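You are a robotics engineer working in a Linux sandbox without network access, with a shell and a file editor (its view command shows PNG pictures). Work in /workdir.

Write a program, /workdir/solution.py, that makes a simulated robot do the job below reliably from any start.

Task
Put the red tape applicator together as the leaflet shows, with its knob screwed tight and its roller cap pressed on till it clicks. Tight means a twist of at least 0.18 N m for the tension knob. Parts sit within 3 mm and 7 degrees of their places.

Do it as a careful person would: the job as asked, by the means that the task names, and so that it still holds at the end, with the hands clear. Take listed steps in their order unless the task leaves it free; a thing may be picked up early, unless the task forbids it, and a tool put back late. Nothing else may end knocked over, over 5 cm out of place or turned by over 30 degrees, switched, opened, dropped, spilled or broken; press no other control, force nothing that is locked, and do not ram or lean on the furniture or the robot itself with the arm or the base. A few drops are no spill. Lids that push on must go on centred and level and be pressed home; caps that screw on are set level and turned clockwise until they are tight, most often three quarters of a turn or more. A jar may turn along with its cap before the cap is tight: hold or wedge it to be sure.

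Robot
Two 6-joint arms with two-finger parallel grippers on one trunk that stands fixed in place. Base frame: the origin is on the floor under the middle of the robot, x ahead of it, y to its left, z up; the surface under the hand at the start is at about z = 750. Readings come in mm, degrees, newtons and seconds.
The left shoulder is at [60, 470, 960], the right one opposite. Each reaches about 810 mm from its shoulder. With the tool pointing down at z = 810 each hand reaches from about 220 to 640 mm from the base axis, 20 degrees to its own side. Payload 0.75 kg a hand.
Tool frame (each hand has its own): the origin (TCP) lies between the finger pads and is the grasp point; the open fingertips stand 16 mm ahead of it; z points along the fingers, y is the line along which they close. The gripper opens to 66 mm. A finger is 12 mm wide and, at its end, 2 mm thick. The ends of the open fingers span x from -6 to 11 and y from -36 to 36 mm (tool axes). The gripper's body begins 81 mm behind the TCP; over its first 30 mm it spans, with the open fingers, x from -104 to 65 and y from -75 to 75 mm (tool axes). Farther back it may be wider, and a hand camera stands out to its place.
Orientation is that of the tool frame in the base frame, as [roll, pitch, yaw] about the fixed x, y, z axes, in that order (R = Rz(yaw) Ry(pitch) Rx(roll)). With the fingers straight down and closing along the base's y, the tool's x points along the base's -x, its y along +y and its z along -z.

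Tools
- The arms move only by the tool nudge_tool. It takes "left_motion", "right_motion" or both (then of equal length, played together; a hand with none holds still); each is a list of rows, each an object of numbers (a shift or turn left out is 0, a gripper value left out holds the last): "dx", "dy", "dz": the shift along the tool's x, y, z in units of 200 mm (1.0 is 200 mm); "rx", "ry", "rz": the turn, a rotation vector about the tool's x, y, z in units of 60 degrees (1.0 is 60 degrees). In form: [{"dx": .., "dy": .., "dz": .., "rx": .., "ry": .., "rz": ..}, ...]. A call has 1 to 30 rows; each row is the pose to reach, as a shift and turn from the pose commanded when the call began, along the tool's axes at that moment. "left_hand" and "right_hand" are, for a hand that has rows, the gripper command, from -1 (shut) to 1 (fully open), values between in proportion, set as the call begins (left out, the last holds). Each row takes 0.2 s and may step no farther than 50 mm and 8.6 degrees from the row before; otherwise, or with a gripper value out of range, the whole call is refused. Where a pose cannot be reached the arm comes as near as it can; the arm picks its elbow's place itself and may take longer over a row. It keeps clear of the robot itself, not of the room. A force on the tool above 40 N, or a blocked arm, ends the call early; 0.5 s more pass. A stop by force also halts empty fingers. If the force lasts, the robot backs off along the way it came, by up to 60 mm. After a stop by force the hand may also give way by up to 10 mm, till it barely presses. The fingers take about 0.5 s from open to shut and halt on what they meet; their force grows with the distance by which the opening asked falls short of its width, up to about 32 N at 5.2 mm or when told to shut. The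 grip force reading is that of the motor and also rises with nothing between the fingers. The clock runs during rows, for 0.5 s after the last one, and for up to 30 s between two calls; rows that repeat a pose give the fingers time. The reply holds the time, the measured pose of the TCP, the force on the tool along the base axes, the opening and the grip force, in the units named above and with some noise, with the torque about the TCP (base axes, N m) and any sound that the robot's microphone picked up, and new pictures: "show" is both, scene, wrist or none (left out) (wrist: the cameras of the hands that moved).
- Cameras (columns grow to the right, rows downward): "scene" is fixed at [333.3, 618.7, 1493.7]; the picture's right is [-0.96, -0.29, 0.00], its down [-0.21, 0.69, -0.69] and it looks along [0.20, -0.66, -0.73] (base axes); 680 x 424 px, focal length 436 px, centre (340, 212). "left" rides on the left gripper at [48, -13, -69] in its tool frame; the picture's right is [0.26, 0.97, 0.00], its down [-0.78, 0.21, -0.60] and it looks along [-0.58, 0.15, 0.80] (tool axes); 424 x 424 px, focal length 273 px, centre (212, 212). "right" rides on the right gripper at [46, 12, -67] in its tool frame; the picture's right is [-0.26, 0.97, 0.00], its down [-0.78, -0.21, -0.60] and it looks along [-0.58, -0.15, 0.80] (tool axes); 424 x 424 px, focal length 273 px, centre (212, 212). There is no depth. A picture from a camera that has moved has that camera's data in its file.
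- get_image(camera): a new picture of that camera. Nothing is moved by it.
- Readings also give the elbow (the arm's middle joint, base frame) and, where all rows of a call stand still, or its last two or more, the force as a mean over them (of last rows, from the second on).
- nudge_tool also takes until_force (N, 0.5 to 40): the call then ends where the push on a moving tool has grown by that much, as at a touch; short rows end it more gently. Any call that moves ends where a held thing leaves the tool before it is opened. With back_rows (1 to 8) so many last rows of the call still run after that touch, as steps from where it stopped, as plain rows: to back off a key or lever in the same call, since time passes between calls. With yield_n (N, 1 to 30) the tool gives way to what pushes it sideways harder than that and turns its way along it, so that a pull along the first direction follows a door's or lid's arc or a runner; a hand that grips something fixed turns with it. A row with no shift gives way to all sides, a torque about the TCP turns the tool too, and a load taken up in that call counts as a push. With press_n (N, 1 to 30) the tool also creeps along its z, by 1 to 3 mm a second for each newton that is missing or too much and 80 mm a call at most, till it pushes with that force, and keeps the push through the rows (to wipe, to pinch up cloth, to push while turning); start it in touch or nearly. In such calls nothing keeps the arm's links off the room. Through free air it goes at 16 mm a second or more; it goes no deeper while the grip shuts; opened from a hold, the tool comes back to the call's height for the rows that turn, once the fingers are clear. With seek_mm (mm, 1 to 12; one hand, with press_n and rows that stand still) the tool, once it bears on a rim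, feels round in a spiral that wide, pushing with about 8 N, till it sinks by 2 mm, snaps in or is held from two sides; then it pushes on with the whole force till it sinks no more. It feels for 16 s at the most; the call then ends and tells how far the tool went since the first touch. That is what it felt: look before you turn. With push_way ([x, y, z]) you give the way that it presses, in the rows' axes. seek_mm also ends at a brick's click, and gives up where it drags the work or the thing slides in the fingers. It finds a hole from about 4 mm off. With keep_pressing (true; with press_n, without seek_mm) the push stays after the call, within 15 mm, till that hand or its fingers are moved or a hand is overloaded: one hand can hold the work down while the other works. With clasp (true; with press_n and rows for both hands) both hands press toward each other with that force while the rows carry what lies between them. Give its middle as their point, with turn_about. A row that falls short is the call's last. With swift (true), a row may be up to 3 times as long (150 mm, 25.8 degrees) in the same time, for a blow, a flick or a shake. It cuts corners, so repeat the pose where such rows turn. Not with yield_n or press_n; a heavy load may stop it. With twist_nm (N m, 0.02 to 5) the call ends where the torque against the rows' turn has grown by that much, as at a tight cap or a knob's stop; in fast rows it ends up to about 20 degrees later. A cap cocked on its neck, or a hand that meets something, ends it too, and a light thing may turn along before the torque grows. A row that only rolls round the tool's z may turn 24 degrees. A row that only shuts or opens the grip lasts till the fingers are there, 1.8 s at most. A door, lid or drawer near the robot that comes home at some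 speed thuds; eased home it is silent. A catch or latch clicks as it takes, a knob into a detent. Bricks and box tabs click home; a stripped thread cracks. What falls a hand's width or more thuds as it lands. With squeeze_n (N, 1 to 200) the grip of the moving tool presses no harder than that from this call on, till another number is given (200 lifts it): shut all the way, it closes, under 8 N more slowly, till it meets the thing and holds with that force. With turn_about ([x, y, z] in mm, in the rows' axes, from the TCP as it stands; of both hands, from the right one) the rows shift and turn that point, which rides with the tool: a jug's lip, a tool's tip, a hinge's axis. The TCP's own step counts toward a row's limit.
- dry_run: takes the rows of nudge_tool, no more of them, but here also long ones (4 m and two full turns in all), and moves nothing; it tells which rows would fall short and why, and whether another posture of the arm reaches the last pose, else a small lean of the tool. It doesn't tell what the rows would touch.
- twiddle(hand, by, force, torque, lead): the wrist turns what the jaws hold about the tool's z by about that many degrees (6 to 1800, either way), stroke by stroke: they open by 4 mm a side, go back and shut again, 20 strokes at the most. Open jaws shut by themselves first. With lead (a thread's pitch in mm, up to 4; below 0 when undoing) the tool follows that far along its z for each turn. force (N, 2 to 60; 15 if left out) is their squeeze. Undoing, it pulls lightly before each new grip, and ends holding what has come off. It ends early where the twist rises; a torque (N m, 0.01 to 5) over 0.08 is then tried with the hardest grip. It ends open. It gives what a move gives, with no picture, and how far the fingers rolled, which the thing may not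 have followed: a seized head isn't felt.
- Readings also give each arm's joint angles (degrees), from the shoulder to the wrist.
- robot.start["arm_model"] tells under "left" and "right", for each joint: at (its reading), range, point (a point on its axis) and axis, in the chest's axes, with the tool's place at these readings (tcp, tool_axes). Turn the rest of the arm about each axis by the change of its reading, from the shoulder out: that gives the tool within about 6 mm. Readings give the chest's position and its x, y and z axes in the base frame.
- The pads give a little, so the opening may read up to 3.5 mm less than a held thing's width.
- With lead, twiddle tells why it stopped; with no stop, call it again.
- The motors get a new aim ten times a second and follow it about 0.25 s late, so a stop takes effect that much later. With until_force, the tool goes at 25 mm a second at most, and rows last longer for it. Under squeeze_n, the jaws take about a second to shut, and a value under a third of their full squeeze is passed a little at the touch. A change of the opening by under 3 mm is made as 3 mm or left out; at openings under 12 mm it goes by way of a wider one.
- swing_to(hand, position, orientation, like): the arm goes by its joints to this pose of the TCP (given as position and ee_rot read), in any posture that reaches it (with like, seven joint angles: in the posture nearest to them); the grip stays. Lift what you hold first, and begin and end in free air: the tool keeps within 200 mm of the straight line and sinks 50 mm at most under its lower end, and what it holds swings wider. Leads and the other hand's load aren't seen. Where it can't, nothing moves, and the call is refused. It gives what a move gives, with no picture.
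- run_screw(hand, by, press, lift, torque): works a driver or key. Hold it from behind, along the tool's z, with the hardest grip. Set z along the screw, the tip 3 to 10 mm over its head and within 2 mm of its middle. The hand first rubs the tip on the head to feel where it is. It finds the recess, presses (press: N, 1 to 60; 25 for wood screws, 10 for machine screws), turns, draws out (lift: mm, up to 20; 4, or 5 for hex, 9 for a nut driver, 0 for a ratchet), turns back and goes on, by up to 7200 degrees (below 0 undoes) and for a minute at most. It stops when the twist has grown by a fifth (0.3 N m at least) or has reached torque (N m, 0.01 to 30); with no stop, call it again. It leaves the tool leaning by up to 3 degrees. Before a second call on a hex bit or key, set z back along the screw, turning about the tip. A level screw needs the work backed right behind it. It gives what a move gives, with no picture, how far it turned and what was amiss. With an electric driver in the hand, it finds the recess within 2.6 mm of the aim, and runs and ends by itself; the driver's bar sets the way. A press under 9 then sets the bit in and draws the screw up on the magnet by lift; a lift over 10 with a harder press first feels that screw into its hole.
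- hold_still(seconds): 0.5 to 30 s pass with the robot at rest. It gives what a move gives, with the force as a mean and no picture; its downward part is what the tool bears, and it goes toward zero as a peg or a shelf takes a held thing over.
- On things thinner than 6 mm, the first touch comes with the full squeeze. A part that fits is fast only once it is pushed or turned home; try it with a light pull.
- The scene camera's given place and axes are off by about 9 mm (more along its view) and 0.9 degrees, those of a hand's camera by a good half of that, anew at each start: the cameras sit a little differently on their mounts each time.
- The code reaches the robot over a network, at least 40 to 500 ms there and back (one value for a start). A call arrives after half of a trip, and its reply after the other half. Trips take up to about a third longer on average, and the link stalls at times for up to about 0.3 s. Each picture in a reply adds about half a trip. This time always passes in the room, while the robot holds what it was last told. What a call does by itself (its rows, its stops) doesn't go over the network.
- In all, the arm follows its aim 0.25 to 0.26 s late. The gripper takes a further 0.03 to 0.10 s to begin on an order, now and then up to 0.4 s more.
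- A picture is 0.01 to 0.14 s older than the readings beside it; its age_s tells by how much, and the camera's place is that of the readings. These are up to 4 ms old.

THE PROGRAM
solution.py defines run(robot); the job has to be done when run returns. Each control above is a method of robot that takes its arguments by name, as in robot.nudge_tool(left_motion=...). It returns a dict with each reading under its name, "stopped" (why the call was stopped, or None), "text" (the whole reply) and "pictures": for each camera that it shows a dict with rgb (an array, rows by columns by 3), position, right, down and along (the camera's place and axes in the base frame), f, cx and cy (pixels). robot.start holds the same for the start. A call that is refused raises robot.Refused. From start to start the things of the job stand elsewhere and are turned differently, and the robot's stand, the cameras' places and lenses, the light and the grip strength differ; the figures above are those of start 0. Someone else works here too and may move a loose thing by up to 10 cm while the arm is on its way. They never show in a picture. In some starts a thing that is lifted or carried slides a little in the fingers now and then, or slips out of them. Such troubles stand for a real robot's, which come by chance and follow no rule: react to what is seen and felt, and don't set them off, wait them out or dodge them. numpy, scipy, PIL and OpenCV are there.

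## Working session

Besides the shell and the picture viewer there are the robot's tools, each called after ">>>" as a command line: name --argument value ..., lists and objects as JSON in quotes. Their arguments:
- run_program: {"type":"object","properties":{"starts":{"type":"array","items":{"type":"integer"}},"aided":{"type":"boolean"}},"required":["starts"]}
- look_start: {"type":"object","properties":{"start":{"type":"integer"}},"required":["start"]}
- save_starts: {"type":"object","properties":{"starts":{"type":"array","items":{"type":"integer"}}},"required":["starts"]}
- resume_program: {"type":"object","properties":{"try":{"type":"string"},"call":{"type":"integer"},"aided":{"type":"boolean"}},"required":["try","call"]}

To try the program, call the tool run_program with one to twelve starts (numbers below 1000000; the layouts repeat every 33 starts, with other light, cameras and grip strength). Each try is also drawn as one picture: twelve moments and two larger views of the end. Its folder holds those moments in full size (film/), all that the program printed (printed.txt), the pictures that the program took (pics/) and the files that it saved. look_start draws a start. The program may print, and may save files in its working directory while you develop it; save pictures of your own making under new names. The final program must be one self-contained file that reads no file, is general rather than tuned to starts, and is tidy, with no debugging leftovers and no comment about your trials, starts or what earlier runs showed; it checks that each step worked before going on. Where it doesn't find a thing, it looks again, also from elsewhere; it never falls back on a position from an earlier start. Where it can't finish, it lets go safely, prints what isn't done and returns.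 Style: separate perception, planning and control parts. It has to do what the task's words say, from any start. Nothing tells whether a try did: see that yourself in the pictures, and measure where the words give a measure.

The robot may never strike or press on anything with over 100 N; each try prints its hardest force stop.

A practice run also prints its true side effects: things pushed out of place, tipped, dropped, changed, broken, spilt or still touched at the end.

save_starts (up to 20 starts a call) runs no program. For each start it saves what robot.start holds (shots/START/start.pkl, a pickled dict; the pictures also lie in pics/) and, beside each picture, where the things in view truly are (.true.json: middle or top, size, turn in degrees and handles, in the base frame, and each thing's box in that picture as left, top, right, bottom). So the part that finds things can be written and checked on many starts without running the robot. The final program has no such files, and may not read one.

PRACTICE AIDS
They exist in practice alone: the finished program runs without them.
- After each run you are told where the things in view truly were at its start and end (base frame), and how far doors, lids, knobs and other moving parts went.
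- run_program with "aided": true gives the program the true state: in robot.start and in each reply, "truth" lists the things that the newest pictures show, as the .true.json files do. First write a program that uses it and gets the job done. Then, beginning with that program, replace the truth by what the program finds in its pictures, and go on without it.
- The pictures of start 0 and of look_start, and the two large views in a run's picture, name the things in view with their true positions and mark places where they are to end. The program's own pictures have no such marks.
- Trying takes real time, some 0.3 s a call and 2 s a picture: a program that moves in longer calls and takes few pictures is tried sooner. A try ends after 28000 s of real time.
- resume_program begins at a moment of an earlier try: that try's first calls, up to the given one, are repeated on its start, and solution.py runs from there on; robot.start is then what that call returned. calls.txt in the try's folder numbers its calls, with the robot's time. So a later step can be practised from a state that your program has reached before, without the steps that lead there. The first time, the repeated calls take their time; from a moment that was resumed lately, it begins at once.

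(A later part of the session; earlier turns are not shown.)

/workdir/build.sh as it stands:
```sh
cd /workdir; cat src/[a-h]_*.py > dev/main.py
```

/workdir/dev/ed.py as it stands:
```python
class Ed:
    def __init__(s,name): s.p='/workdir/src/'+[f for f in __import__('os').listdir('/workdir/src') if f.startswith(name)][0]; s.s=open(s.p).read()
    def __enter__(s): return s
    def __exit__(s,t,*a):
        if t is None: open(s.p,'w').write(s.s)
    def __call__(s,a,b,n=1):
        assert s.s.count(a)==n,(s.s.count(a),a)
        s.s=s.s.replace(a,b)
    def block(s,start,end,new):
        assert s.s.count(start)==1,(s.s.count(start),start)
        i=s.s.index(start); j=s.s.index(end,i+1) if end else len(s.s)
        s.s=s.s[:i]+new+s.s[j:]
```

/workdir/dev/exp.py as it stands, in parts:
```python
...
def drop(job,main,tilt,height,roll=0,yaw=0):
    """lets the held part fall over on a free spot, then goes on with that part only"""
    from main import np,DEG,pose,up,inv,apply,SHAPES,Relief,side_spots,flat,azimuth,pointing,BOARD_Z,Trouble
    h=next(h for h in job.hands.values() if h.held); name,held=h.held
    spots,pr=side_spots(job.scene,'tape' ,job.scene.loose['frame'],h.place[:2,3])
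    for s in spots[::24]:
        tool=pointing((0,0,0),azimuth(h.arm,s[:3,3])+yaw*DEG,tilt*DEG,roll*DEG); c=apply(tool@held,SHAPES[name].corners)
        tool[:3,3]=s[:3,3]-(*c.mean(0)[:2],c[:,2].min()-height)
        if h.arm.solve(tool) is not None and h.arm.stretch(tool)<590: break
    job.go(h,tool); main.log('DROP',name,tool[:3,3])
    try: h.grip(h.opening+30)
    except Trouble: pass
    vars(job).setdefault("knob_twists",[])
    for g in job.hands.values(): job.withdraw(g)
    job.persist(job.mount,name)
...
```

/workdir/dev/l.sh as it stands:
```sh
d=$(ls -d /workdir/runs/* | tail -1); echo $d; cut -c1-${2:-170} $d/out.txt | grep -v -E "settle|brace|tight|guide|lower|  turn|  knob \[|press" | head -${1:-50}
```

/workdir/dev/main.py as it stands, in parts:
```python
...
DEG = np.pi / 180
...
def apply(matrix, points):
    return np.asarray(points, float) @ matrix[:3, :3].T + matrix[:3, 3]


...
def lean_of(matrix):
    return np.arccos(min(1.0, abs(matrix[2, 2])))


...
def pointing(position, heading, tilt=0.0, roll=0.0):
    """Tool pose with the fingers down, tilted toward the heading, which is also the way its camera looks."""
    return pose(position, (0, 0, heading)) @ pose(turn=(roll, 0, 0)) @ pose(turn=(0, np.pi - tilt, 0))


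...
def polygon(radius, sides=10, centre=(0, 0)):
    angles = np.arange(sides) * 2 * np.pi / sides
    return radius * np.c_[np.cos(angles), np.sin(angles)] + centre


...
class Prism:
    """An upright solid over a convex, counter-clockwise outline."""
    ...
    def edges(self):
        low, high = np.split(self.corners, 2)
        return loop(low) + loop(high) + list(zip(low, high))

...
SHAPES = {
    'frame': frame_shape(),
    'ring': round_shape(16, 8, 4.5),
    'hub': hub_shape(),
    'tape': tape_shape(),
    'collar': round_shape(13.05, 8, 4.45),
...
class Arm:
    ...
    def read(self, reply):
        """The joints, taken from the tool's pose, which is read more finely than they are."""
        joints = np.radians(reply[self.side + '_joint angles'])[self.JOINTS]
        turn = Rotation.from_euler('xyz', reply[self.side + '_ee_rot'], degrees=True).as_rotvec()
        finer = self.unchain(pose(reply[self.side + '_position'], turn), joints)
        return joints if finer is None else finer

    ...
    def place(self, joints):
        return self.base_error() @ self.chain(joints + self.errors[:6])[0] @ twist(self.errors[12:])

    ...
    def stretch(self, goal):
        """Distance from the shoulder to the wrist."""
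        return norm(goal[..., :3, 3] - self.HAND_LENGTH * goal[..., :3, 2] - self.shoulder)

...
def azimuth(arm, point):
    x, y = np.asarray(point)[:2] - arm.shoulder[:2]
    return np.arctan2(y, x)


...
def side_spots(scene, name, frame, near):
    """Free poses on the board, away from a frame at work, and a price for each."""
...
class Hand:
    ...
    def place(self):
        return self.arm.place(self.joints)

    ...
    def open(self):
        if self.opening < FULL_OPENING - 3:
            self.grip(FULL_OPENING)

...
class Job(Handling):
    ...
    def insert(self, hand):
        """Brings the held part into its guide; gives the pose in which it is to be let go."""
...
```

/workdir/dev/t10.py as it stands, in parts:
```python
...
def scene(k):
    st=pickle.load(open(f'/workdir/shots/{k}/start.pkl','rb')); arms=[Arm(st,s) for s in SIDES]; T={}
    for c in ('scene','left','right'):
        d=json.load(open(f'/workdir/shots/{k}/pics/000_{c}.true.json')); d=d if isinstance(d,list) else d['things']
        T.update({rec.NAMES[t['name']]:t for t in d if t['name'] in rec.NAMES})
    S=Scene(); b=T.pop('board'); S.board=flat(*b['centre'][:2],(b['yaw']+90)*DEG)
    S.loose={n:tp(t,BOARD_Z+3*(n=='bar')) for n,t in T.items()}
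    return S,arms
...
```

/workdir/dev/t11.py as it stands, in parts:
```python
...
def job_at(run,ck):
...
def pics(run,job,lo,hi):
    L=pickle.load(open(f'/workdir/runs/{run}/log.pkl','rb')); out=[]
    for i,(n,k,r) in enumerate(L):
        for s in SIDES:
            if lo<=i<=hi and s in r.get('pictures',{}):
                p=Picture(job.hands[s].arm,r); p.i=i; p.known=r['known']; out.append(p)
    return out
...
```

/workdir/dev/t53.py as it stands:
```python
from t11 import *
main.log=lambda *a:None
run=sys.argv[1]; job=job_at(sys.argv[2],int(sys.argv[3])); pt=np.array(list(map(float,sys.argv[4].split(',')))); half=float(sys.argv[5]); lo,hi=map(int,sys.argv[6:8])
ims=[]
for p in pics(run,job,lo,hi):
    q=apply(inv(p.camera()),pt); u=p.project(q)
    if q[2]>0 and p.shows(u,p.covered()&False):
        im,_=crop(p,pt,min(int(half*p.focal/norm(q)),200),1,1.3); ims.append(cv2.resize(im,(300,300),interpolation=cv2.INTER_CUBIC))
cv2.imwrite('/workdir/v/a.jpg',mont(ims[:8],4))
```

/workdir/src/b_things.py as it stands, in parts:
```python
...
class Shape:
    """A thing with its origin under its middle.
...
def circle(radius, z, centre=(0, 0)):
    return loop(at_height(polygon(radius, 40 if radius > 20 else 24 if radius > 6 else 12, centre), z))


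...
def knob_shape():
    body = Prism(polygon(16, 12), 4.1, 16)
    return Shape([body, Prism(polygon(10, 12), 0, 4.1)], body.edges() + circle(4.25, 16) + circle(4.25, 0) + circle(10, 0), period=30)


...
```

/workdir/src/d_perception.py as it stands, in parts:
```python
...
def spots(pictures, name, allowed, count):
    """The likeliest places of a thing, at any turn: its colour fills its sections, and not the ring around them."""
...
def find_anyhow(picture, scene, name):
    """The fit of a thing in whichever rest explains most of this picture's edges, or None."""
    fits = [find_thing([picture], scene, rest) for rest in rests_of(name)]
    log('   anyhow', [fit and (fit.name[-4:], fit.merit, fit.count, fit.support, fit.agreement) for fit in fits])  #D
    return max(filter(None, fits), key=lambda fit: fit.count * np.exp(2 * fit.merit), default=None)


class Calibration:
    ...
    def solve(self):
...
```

```bash
cd /workdir; python3 - <<'E'
s=open('dev/exp.py').read()
s=s.replace("    for s in spots[::24]:\n","    for s,yaw in main.product(spots[::24],(yaw,30,-30,60,-60,90,-90)):\n")
s=s.replace("if h.arm.solve(tool) is not None and h.arm.stretch(tool)<590: break","j=h.arm.solve(tool)\n        if j is not None and h.arm.solve(up(80)@tool) is not None and 300<h.arm.stretch(tool)<570 and abs(j[4])>15*DEG and abs(j[3])<70*DEG: break")
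open('dev/exp.py','w').write(s)
E
echo "032_start29 460 drop 10 20 28" > resume.txt
```

```text
(no output)
```

>>> resume_program --try "032_start29" --call 460 --aided true

```text
start 29: the program ran to its end; ended at 1167 s after 3 calls; force stops 0; side effects: hd grip is still touched; picture: runs/040_start29/film.png
truly, at the start (base frame, mm): applicator frame middle [505.0, -62.0, 799.0], turned -124.0 degrees; brake ring middle [322.0, -15.0, 762.0], turned -86.0 degrees; tape hub middle [593.0, 112.0, 784.0], turned 148.0 degrees; parcel tape middle [386.0, 293.0, 782.0], turned -123.0 degrees; pressure collar middle [461.0, 131.0, 762.0], turned 133.0 degrees; press roller middle [358.0, -299.0, 785.0], turned 174.0 degrees; tear bar middle [515.0, -305.0, 792.0], turned -91.0 degrees; palm grip middle [548.0, -384.0, 779.0], turned 49.0 degrees; tension knob middle [323.0, 76.0, 766.0], turned 27.0 degrees; roller cap middle [371.0, -257.0, 765.0], turned 67.0 degrees; applicator board middle [459.0, -70.0, 754.0], turned -91.0 degrees; slotted holder middle [516.0, -305.0, 768.0], turned -91.0 degrees
truly, at the end (base frame, mm): applicator frame middle [424.0, 15.0, 799.0], turned -128.0 degrees; tape hub middle [431.0, 42.0, 795.0], turned 143.0 degrees; parcel tape middle [430.0, 42.0, 796.0], turned -160.0 degrees; palm grip middle [338.0, 134.0, 894.0], turned -19.0 degrees; tension knob middle [431.0, 42.0, 838.0], turned 4.0 degrees; applicator board middle [460.0, -70.0, 754.0], turned -91.0 degrees; marker pen middle [605.0, 425.0, 759.0], turned 7.0 degrees; new tape roll middle [605.0, 515.0, 774.0], turned -90.0 degrees
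truly, parts that move: flat cup carton second long base flap turns from 90 (shut) to 0 (open) degrees: 0 at the start, 0 to 0 on the way, 0 at the end; flat sock carton second long base flap turns from 90 (shut) to 0 (open) degrees: -0 at the start, -0 to -0 on the way, -0 at the end; flat cup carton first short base flap turns from 90 (shut) to 0 (open) degrees: 0.1 at the start, 0.1 to 0.1 on the way, 0.1 at the end; flat tea carton second long base flap turns from 90 (shut) to 0 (open) degrees: -0 at the start, -0 to -0 on the way, -0 at the end; flat tea carton first short base flap turns from 90 (shut) to 0 (open) degrees: 0.1 at the start, 0.1 to 0.1 on the way, 0.1 at the end; flat biscuit carton second long base flap turns from 90 (shut) to 0 (open) degrees: 0 at the start, 0 to 0 on the way, 0 at the end; flat candle carton second long base flap turns from 90 (shut) to 0 (open) degrees: -0 at the start, -0 to -0 on the way, -0 at the end; flat biscuit carton first short base flap turns from 90 (shut) to 0 (open) degrees: 0.1 at the start, 0.1 to 0.1 on the way, 0.1 at the end
```

```bash
cd /workdir; sh dev/l.sh; echo "032_start29 242 drop 88 50" > resume.txt
```

```text
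/workdir/runs/040_start29
Traceback (most recent call last):
  File "solution.py", line 35, in run
    import exp; return getattr(exp,f[2])(job,main,*map(float,f[3:]))
                       ~~~~~~~~~~~~~~~~~^^^^^^^^^^^^^^^^^^^^^^^^^^^^
  File "/workdir/dev/exp.py", line 55, in drop
    job.go(h,tool); main.log('DROP',name,tool[:3,3])
    ~~~~~~^^^^^^^^
  File "/workdir/dev/main.py", line 1594, in go
    hand.travel(goal, Relief(self.scene))
    ~~~~~~~~~~~^^^^^^^^^^^^^^^^^^^^^^^^^^
  File "/workdir/dev/main.py", line 1543, in travel
    self.slide(goal, 20)
    ~~~~~~~~~~^^^^^^^^^^
  File "/workdir/dev/main.py", line 1491, in slide
    path.append(self.reach(between(start, goal, share), path[-1]))
                ~~~~~~~~~~^^^^^^^^^^^^^^^^^^^^^^^^^^^^^^^^^^^^^^^
  File "/workdir/dev/main.py", line 1471, in reach
    raise Trouble('a pose is out of reach')
main.Trouble: a pose is out of reach

463 end t 1167.20
```

>>> resume_program --try "032_start29" --call 242 --aided true

```text
start 29: the program ran to its end; ended at 1134 s after 196 calls; force stops 0; side effects: none; picture: runs/041_start29/film.png
truly, at the start (base frame, mm): applicator frame middle [505.0, -62.0, 799.0], turned -124.0 degrees; brake ring middle [322.0, -15.0, 762.0], turned -86.0 degrees; tape hub middle [593.0, 112.0, 784.0], turned 148.0 degrees; parcel tape middle [386.0, 293.0, 782.0], turned -123.0 degrees; pressure collar middle [461.0, 131.0, 762.0], turned 133.0 degrees; press roller middle [358.0, -299.0, 785.0], turned 174.0 degrees; tear bar middle [515.0, -305.0, 792.0], turned -91.0 degrees; palm grip middle [548.0, -384.0, 779.0], turned 49.0 degrees; tension knob middle [323.0, 76.0, 766.0], turned 27.0 degrees; roller cap middle [371.0, -257.0, 765.0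], turned 67.0 degrees; applicator board middle [459.0, -70.0, 754.0], turned -91.0 degrees; slotted holder middle [516.0, -305.0, 768.0], turned -91.0 degrees
truly, at the end (base frame, mm): applicator frame middle [425.0, 17.0, 799.0], turned -122.0 degrees; tape hub middle [429.0, 44.0, 795.0], turned 147.0 degrees; parcel tape middle [428.0, 44.0, 796.0], turned -155.0 degrees; pressure collar middle [429.0, 45.0, 826.0], turned 134.0 degrees; press roller middle [358.0, -299.0, 785.0], turned 174.0 degrees; tear bar middle [515.0, -305.0, 792.0], turned -91.0 degrees; palm grip middle [548.0, -384.0, 779.0], turned 49.0 degrees; tension knob middle [429.0, 45.0, 838.0], turned -88.0 degrees; roller cap middle [372.0, -258.0, 765.0], turned 67.0 degrees; applicator board middle [460.0, -70.0, 754.0], turned -91.0 degrees; slotted holder middle [517.0, -305.0, 768.0], turned -91.0 degrees; applicator leaflet middle [813.0, 10.0, 883.0], turned -89.0 degrees
Setback: the knob rests otherwise than it seemed.
```

```bash
cd /workdir; sh dev/l.sh 36
```

```text
/workdir/runs/041_start29
245 DROP knob [351.2 247.4 828.3]
252 MOUNT knob
256    anyhow ((knob 3.90 67 1.00 1.00) None (head 3.41 93 1.00 0.75))
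256   search knob [362.8 264.9 758.0] (knob [324.9 234.9 755.0] 9.12 None) T[320 236 758 y130 t180]
256  take knob left tilt 0.00 price 0.55 [324.9 234.9 758.0]
258    anyhow ((knob 3.41 143 1.00 0.78) None (head 3.35 192 1.00 0.73))
258   seen knob ([325.2 234.8 757.2] 25.01 192 1.00 0.73) T[320 236 758 y130 t180]
258 SETBACK the knob rests otherwise than it seemed
258 ck run
260 MOUNT knob
260  take knob on its head left tilt 35.00 price 6.68 [325.0 234.8 758.0]
262    anyhow ((knob 3.22 164 1.00 0.72) None (head 3.10 207 1.00 0.64))
262   seen knob on its head ([324.9 234.4 756.5] -4.92 207 1.00 0.64) None
266   glance knob on its head [0.7 -0.0 -1.0] 206 0.88 0.65
268   gripped [0.3 -1.4 0.1] 30.70
270   in hand [-0.1 0.6 -0.1] [-0.8 0.1 0.8] 212 0.77 0.47 30.70
275   in hand [0.1 0.1 0.0] [0.1 -0.0 0.0] 212 0.78 0.50 30.70
277   set down [-1.2 -0.3 -0.8]
282    anyhow (None (side 2.72 92 0.83 0.57) None)
282   search knob on its head [338.8 239.7 758.0] (knob on its side [348.3 236.7 757.6] 163.45 None) None
282  take knob on its side left tilt 35.00 price 6.57 [348.3 236.7 758.0]
284    anyhow (None (side 3.44 153 1.00 0.83) None)
284   seen knob on its side ([349.4 236.6 756.2] 163.92 153 1.00 0.83) None
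290   glance knob on its side [0.2 -0.3 -1.3] 171 1.00 0.85
292   gripped [1.5 0.2 -0.6] 30.70
294   in hand [-1.2 -0.6 0.9] [-1.4 0.4 0.0] 162 0.95 0.78 30.70
299   in hand [-0.7 0.2 0.3] [0.2 0.2 -0.1] 161 0.99 0.89 30.70
301   set down [-0.5 0.6 -0.8]
306    anyhow ((knob 3.81 69 1.00 0.97) None (head 3.32 93 0.99 0.72))
306   search knob on its side [359.5 240.6 758.0] (knob [374.2 231.5 757.0] 11.98 None) None
306  take knob left tilt 0.00 price 0.54 [374.2 231.5 758.0]
308    anyhow ((knob 3.46 150 0.98 0.90) None (head 2.84 199 0.98 0.58))
308   seen knob ([374.5 231.6 757.3] 12.68 150 0.98 0.90) T[369 232 758 y-47 t0]
313   glance knob [0.2 0.1 -0.6] 171 0.98 0.92
315   gripped [-0.4 -0.9 0.0] 30.70
317   in hand [-0.2 -0.2 -0.7] [-0.2 0.1 0.3] 161 0.99 0.85 30.70
```

```bash
cd /workdir; ls runs | tail -3; cat resume.txt; cd dev; OMP_NUM_THREADS=1 python3 t53.py 041_start29 032_start29 242 325,234.6,766 26 12 26; cp ../v/a.jpg ../v/b.jpg; OMP_NUM_THREADS=1 python3 t53.py 041_start29 032_start29 242 349,236.6,774 28 39 50; python3 -c "
import cv2,numpy as np
cv2.imwrite('/workdir/v/a.jpg',np.clip(np.vstack([cv2.imread('/workdir/v/b.jpg')[:300],cv2.imread('/workdir/v/a.jpg')[:300]])*1.5,0,255))"
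```

```text
039_start29
040_start29
041_start29
032_start29 242 drop 88 50[ WARN:0@0.033] global loadsave.cpp:1063 imwrite_ Unsupported depth image for selected encoder is fallbacked to CV_8U.
```

View /workdir/v/a.jpg

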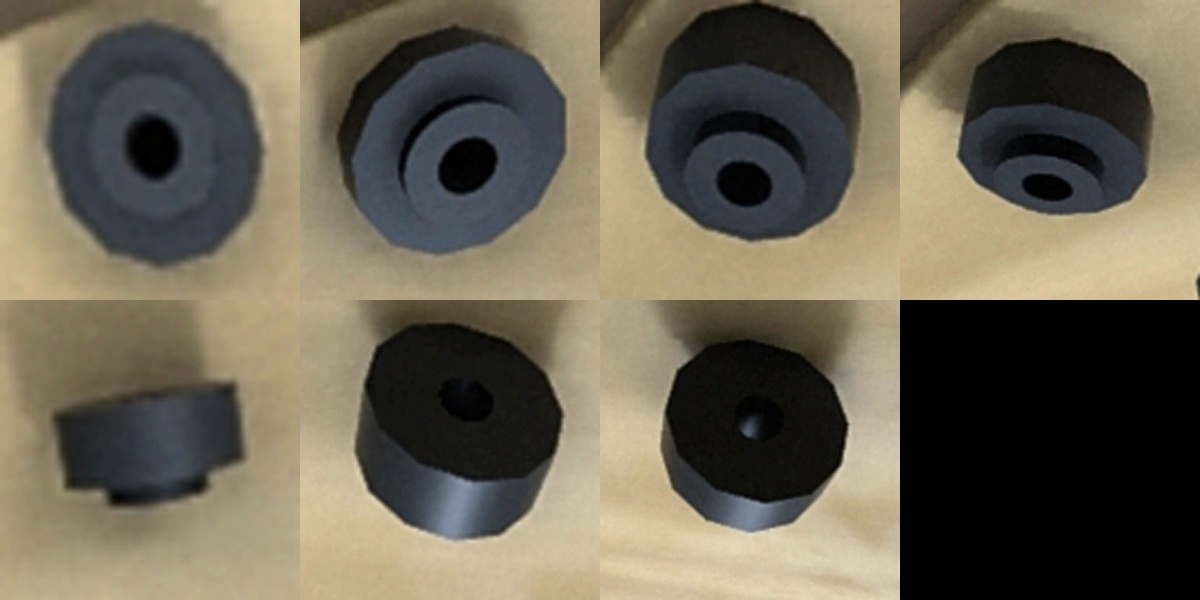

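```bash
cd /workdir/dev; cat > t54.py <<'E'
from t11 import *
main.log=lambda *a:None
job=job_at('032_start29',460); h=next(h for h in job.hands.values() if h.held); name,held=h.held
print(h.arm.limits.T/DEG, lean_of(h.hold)/DEG)
spots,pr=side_spots(job.scene,'tape',job.scene.loose['frame'],h.place[:2,3]); n=0
for s,yaw in product(spots[::24],(0,30,-30,60,-60,90,-90)):
    tool=pointing((0,0,0),azimuth(h.arm,s[:3,3])+yaw*DEG,10*DEG,28*DEG); c=apply(tool@held,SHAPES[name].corners)
    tool[:3,3]=s[:3,3]-(*c.mean(0)[:2],c[:,2].min()-20); j=h.arm.solve(tool)
    n+=1
    if n<8 or j is not None: print(s[:2,3],yaw,round(h.arm.stretch(tool)),None if j is None else j/DEG)
    if n>40: break
E
OMP_NUM_THREADS=1 python3 t54.py | head -20
```

```text
[[-175. -104.    2. -175. -105. -175.]
 [ 175.   70.  178.  175.  126.  175.]] 21.0
[360. 160.] 0 679 None
[360. 160.] 30 735 None
[360. 160.] -30 626 None
[360. 160.] 60 780 None
[360. 160.] -60 593 [62.05 62.33 36.25  8.13 52.54 58.84]
[360. 160.] 90 806 None
[360. 160.] -90 594 [ 67.56  62.63  35.72 -13.05  54.87 102.45]
```

```bash
cd /workdir; python3 - <<'E'
import sys; sys.path.insert(0,'/workdir/dev')
from ed import Ed
with Ed('b') as r:
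    r("""    return Shape([body, Prism(polygon(10, 12), 0, 4.1)], body.edges() + circle(4.25, 16) + circle(4.25, 0) + circle(10, 0), period=30)""",
"""    edges = body.edges() + circle(4.25, 16) + circle(4.25, 0) + circle(9, 0) + circle(9, 4.1)
    return Shape([body, Prism(polygon(9, 12), 0, 4.1)], edges, period=30)""")
s=open('dev/exp.py').read()
s=s.replace("side_spots(job.scene,'tape' ,","side_spots(job.scene,'tape' if h.side=='left' else 'grip',")
open('dev/exp.py','w').write(s)
E
sh build.sh; cat > dev/t55.py <<'E'
from t11 import *
main.log=lambda *a: print([f and (f[0],round(f[1],2),f[2],round(f[4],2),round(np.log(f[2])+2*f[1],2)) for f in a[1]])
job=job_at('032_start29',242)
for p in pics('041_start29',job,12,72):
    if p.opening>40: print(p.i+242,end=' '); find_anyhow(p,job.scene,'knob')
E
cd dev; OMP_NUM_THREADS=1 python3 t55.py | sed 's/np.float64//g'; echo "032_start29 460 drop 10 20 28" > ../resume.txt
```

```text
256 [('knob', (3.9), 67, (1.0), (12.0)), None, ('head', (3.79), 105, (0.95), (12.23))]
258 [('knob', (3.41), 143, (0.78), (11.78)), None, ('head', (3.55), 216, (0.83), (12.47))]
262 [('knob', (3.22), 164, (0.72), (11.53)), None, ('head', (3.48), 219, (0.83), (12.35))]
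266 [('knob', (3.21), 186, (0.7), (11.65)), None, ('head', (3.48), 230, (0.82), (12.41))]
282 [None, ('side', (2.82), 92, (0.59), (10.16)), None]
284 [None, ('side', (3.44), 153, (0.83), (11.9)), None]
290 [('knob', (1.93), 171, (0.32), (9.0)), ('side', (3.52), 171, (0.85), (12.18)), None]
306 [('knob', (3.81), 69, (0.97), (11.86)), None, ('head', (3.13), 107, (0.63), (10.93))]
308 [('knob', (3.46), 150, (0.9), (11.92)), None, ('head', (2.7), 225, (0.51), (10.81))]
313 [('knob', (3.5), 171, (0.91), (12.15)), None, ('head', (2.77), 242, (0.55), (11.04))]
```

>>> resume_program --try "032_start29" --call 460 --aided true

```text
start 29: the program ran to its end; ended at 1946 s after 353 calls; force stops 0; side effects: hd grip is still touched; picture: runs/042_start29/film.png
truly, at the start (base frame, mm): applicator frame middle [505.0, -62.0, 799.0], turned -124.0 degrees; brake ring middle [322.0, -15.0, 762.0], turned -86.0 degrees; tape hub middle [593.0, 112.0, 784.0], turned 148.0 degrees; parcel tape middle [386.0, 293.0, 782.0], turned -123.0 degrees; pressure collar middle [461.0, 131.0, 762.0], turned 133.0 degrees; press roller middle [358.0, -299.0, 785.0], turned 174.0 degrees; tear bar middle [515.0, -305.0, 792.0], turned -91.0 degrees; palm grip middle [548.0, -384.0, 779.0], turned 49.0 degrees; tension knob middle [323.0, 76.0, 766.0], turned 27.0 degrees; roller cap middle [371.0, -257.0, 765.0], turned 67.0 degrees; applicator board middle [459.0, -70.0, 754.0], turned -91.0 degrees; slotted holder middle [516.0, -305.0, 768.0], turned -91.0 degrees
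truly, at the end (base frame, mm): applicator frame middle [437.0, 16.0, 799.0], turned -134.0 degrees; tape hub middle [446.0, 43.0, 795.0], turned 137.0 degrees; parcel tape middle [446.0, 43.0, 796.0], turned -160.0 degrees; press roller middle [405.0, -33.0, 788.0], turned -162.0 degrees; tear bar middle [420.0, -65.0, 791.0], turned -134.0 degrees; palm grip middle [378.0, -177.0, 886.0], turned 15.0 degrees; tension knob middle [447.0, 43.0, 838.0], turned -2.0 degrees; roller cap middle [405.0, -32.0, 822.0], turned 83.0 degrees; applicator board middle [461.0, -69.0, 754.0], turned -91.0 degrees; slotted holder middle [499.0, -272.0, 768.0], turned -91.0 degrees; marker pen middle [605.0, 425.0, 759.0], turned 7.0 degrees; new tape roll middle [605.0, 515.0, 774.0], turned -90.0 degrees
truly, parts that move: flat cup carton second long base flap turns from 90 (shut) to 0 (open) degrees: 0 at the start, 0 to 0 on the way, 0 at the end; flat sock carton second long base flap turns from 90 (shut) to 0 (open) degrees: -0 at the start, -0 to -0 on the way, -0 at the end; flat cup carton first short base flap turns from 90 (shut) to 0 (open) degrees: 0.1 at the start, 0.1 to 0.1 on the way, 0.1 at the end; flat tea carton second long base flap turns from 90 (shut) to 0 (open) degrees: -0 at the start, -0 to -0 on the way, -0 at the end; flat tea carton first short base flap turns from 90 (shut) to 0 (open) degrees: 0.1 at the start, 0.1 to 0.1 on the way, 0.1 at the end; flat biscuit carton second long base flap turns from 90 (shut) to 0 (open) degrees: 0 at the start, 0 to 0 on the way, 0 at the end; flat candle carton second long base flap turns from 90 (shut) to 0 (open) degrees: -0 at the start, -0 to -0 on the way, -0 at the end; flat sock carton first long base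 flap turns from 90 (shut) to 0 (open) degrees: 0 at the start, 0 to 0 on the way, 0 at the end
Setback: the grip does not go in.
Setback: the grip does not go in.
Setback: the seat of the grip cannot be reached.
Setback: the seat of the grip cannot be reached.
Setback: the seat of the grip cannot be reached.
Setback: the seat of the grip cannot be reached.
Setback: the seat of the grip cannot be reached.
```

```bash
cd /workdir; sh dev/l.sh 60
```

```text
/workdir/runs/042_start29
463 DROP grip [508.4 -392.5 831.0]
466 MOUNT grip
468    anyhow (None (side 3.89 166 0.99 0.99) None)
468   search grip [495.5 -372.5 758.0] (grip on its side [489.7 -394.5 758.9] 25.64 None) T[489 -393 758 y26 t90]
468  take holder right tilt 0.00 price 1.40 [518.2 -307.0 758.0]
471   seen holder ([517.8 -307.3 757.7] 88.79 237 0.69 0.76) T[517 -306 758 y-91 t0]
475   glance holder [0.2 -0.2 0.2] 291 0.75 0.79
477   gripped [-0.7 -0.4 -0.9] 48.80
479   in hand [0.2 -0.1 -0.2] [0.7 -0.1 -0.1] 311 0.92 0.92 48.80
481   in hand [-0.0 0.0 -0.0] [0.0 0.0 -0.0] 311 0.94 0.93 48.80
483   set down [0.6 -0.4 0.2]
486  take grip on its side right tilt 28.00 price 7.11 [489.7 -394.5 758.0]
488    anyhow (None (side 3.87 140 0.99 0.99) None)
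488   seen grip on its side ([489.4 -394.4 759.4] 25.56 140 0.99 0.99) None
493   glance grip on its side [0.4 0.0 0.8] 225 0.94 0.94
495   gripped [0.2 0.7 0.3] 41.10
497   in hand [0.4 -1.0 -0.2] [-0.0 0.1 0.8] 159 0.87 0.87 41.10
501   in hand [-0.3 -0.3 -0.3] [0.0 -0.1 0.4] 159 0.82 0.82 41.10
503   set down [1.7 0.9 1.3]
508    anyhow (None None ( end 2.82 83 0.69 0.66))
508   search grip on its side [481.7 -399.1 758.0] (grip on its end [476.1 -400.1 757.8] 105.93 None) None
508  take grip on its end right tilt 28.00 price 6.78 [476.1 -400.1 758.0]
510    anyhow ((grip 2.20 135 0.57 0.57) (side 2.25 243 0.64 0.47) ( end 3.53 238 0.97 0.84))
510   seen grip on its end ([475.3 -400.6 757.9] 104.40 238 0.97 0.84) None
514   glance grip on its end [0.4 0.5 0.4] 250 0.91 0.76
517   gripped [0.1 -0.9 -0.5] 11.80
519   in hand [-0.5 0.4 -1.3] [-0.2 0.3 -0.8] 152 0.85 0.85 11.80
524   in hand [0.2 -0.1 0.4] [0.1 -0.0 -0.0] 153 0.79 0.67 11.80
526   set down [-0.4 -1.5 0.4]
531    anyhow ((grip 3.09 97 0.91 0.69) None ( end 2.42 103 0.57 0.56))
531   search grip on its end [439.6 -401.5 758.0] (grip [470.2 -395.1 757.2] 15.60 None) None
531  take grip right tilt 21.00 price 3.44 [470.2 -395.1 758.0]
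533    anyhow ((grip 3.70 240 0.96 0.93) None ( end 1.80 279 0.56 0.30))
533   seen grip ([469.3 -394.6 759.7] 15.19 240 0.96 0.93) T[469 -392 758 y16 t180]
537   glance grip [-0.7 -0.3 2.4] 260 0.94 0.89
539   gripped [0.9 0.3 0.4] 11.80
541   in hand [0.6 0.3 -0.1] [-0.5 -0.5 0.1] 232 0.93 0.73 11.80
541 ck put_on
543   in hand [-0.1 0.0 -0.1] [0.2 0.1 -0.1] 228 0.94 0.82 11.80
543   seen frame ([428.4 14.3 758.5] -128.24 260 0.92 0.89) T[424 15 758 y-128 t0]
546   in hand [-0.4 0.1 0.2] [0.2 0.3 -0.1] 228 0.94 0.80 11.80
546   glance frame [0.0 0.0 0.0] 0 0.00 0.00
552   in hand [-1.0 0.4 -0.3] [0.4 0.6 -0.2] 228 0.88 0.71 11.80
552    feel 0 (3.09 0.49 0.96) (3.40 5.20 10.30)
555   in hand [0.2 0.3 -0.1] [0.1 -0.1 -0.2] 232 0.86 0.75 11.80
555   glance frame [0.0 0.0 0.0] 0 0.00 0.00
559   in hand [-0.3 0.6 0.1] [0.3 0.2 -0.3] 230 0.96 0.79 11.80
559    feel 0 (2.28 -0.20 1.37) (0.50 1.10 10.50)
562   in hand [0.2 0.2 -0.0] [0.1 -0.1 -0.0] 230 0.90 0.81 11.80
562   glance frame [0.0 0.0 0.0] 0 0.00 0.00
565   in hand [-0.2 0.6 -0.0] [0.4 0.1 -0.2] 237 0.92 0.74 11.80
565    feel 0 (2.75 0.10 1.42) (0.50 1.80 10.90)
568   in hand [0.1 0.4 0.2] [0.3 -0.0 -0.2] 236 0.81 0.72 11.80
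568   glance frame [0.0 0.0 0.0] 0 0.00 0.00
574   in hand [0.0 0.6 -0.1] [0.5 -0.0 -0.3] 239 0.90 0.77 11.80
574    feel 0 (2.36 -0.82 1.49) (-5.40 -4.20 10.60)
577   in hand [-0.0 0.4 0.0] [0.2 0.0 -0.1] 236 0.94 0.81 11.80
577   glance frame [0.0 0.0 0.0] 0 0.00 0.00
582   in hand [-0.1 0.5 -0.0] [0.3 0.0 -0.1] 239 0.90 0.72 11.80
582    feel 0 (3.30 -0.55 1.41) (-0.90 1.10 11.30)
```

```bash
cd /workdir && wc -l src/*.py && cat build.sh && cat solution.py | head -60 && ls dev | head -100
```

```text
   158 src/a_geometry.py
   222 src/b_things.py
   130 src/c_arm.py
   511 src/d_perception.py
   373 src/e_planning.py
   169 src/f_control.py
   608 src/g_job.py
  2171 total
cd /workdir; cat src/[a-h]_*.py > dev/main.py
import sys, os, traceback; sys.path.insert(0,'/workdir/dev')
import main; from main import *; from rec import *; del run
np.set_printoptions(precision=1,suppress=True,linewidth=200)
def fmt(a):
    if isinstance(a,(float,np.floating)): return '%.2f'%a
    if isinstance(a,(tuple,list)): return '('+' '.join(map(fmt,a))+')'
    if isinstance(a,dict): return ' '.join(f'{k}={fmt(v)}' for k,v in a.items())
    if isinstance(a,np.ndarray) and a.ndim==1: return '['+' '.join('%.1f'%x for x in a)+']'
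    return str(a)
def run(robot):
    R=Rec(robot); out=open('out.txt','w'); base=[0]
    N=lambda: len(R.log)-1+base[0]
    main.log=lambda *a: print(N(),*map(fmt,a),file=out,flush=True)
    def truth(n):
        t=R.truth.get(n); return t and 'T[%.0f %.0f %.0f y%.0f t%.0f]'%(*t['centre'][:2],t['foot_top_z'][0],t['yaw'],t['tilt'])
    main.truth=truth
    def keep(f):
        import load; cv2.imwrite('fit_%03d_%s.jpg'%(N(),f.name),load.show(f,212,2,1.3))
    main.keep=keep
    class P(pickle.Pickler):
        def persistent_id(s,o): return 'R' if o is R else None
    class U(pickle.Unpickler):
        def persistent_load(s,i): return R
    def save(job,method,*args):
        with open('ck_%d.pkl'%N(),'wb') as f: P(f).dump((job,method,args))
        main.log('ck',method)
    main.save=save
    try:
        if robot.start['t']>0:
            f=open('/workdir/resume.txt').read().split(); base[0]=int(f[1])
            job,method,args=U(open(f'/workdir/runs/{f[0]}/ck_{f[1]}.pkl','rb')).load()
            for k,v in vars(Scene()).items(): vars(job.scene).setdefault(k,v)
            main.Bench.survey=lambda s:None; vars(job).setdefault('dropped',set()); vars(job).setdefault('knob_twists',[])
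            if len(f)>2:
                import exp; return getattr(exp,f[2])(job,main,*map(float,f[3:]))
            getattr(job,method)(*args)
            if method!='run': job.run()
        else: Job(R).run()
    except Exception: print(traceback.format_exc()[-900:],file=out,flush=True)
    finally: main.log('end t',R.log[-1][2].get('t')); R.save()
__pycache__
aims.pkl
ba0.py
ba_f.py
ba_frame.py
col.py
e1.py
e2.py
e3.py
e4.py
e5.py
ed.py
ex.py
exp.py
frame_ba.pkl
fric.py
geo.py
harness.py
kerr.py
kin.py
l.sh
load.py
main.py
mont.py
mounts.pkl
o.sh
reach.py
rec.py
rep.py
replay.py
sag.py
src_032
stats.py
sum.py
t1.py
t10.py
t11.py
t12.py
t13.py
t14.py
t15.py
t16.py
t17.py
t2.py
t3.py
t30.py
t31.py
t32.py
t33.py
t34.py
t35.py
t36.py
t37.py
t38.py
t39.py
t4.py
t40.py
t41.py
t42.py
t43.py
t44.py
t45.py
t46.py
t47.py
t5.py
t50.py
t51.py
t52.py
t53.py
t54.py
t55.py
t6.py
t7.py
t8.py
t9.py
vis.py
zoom.py
```

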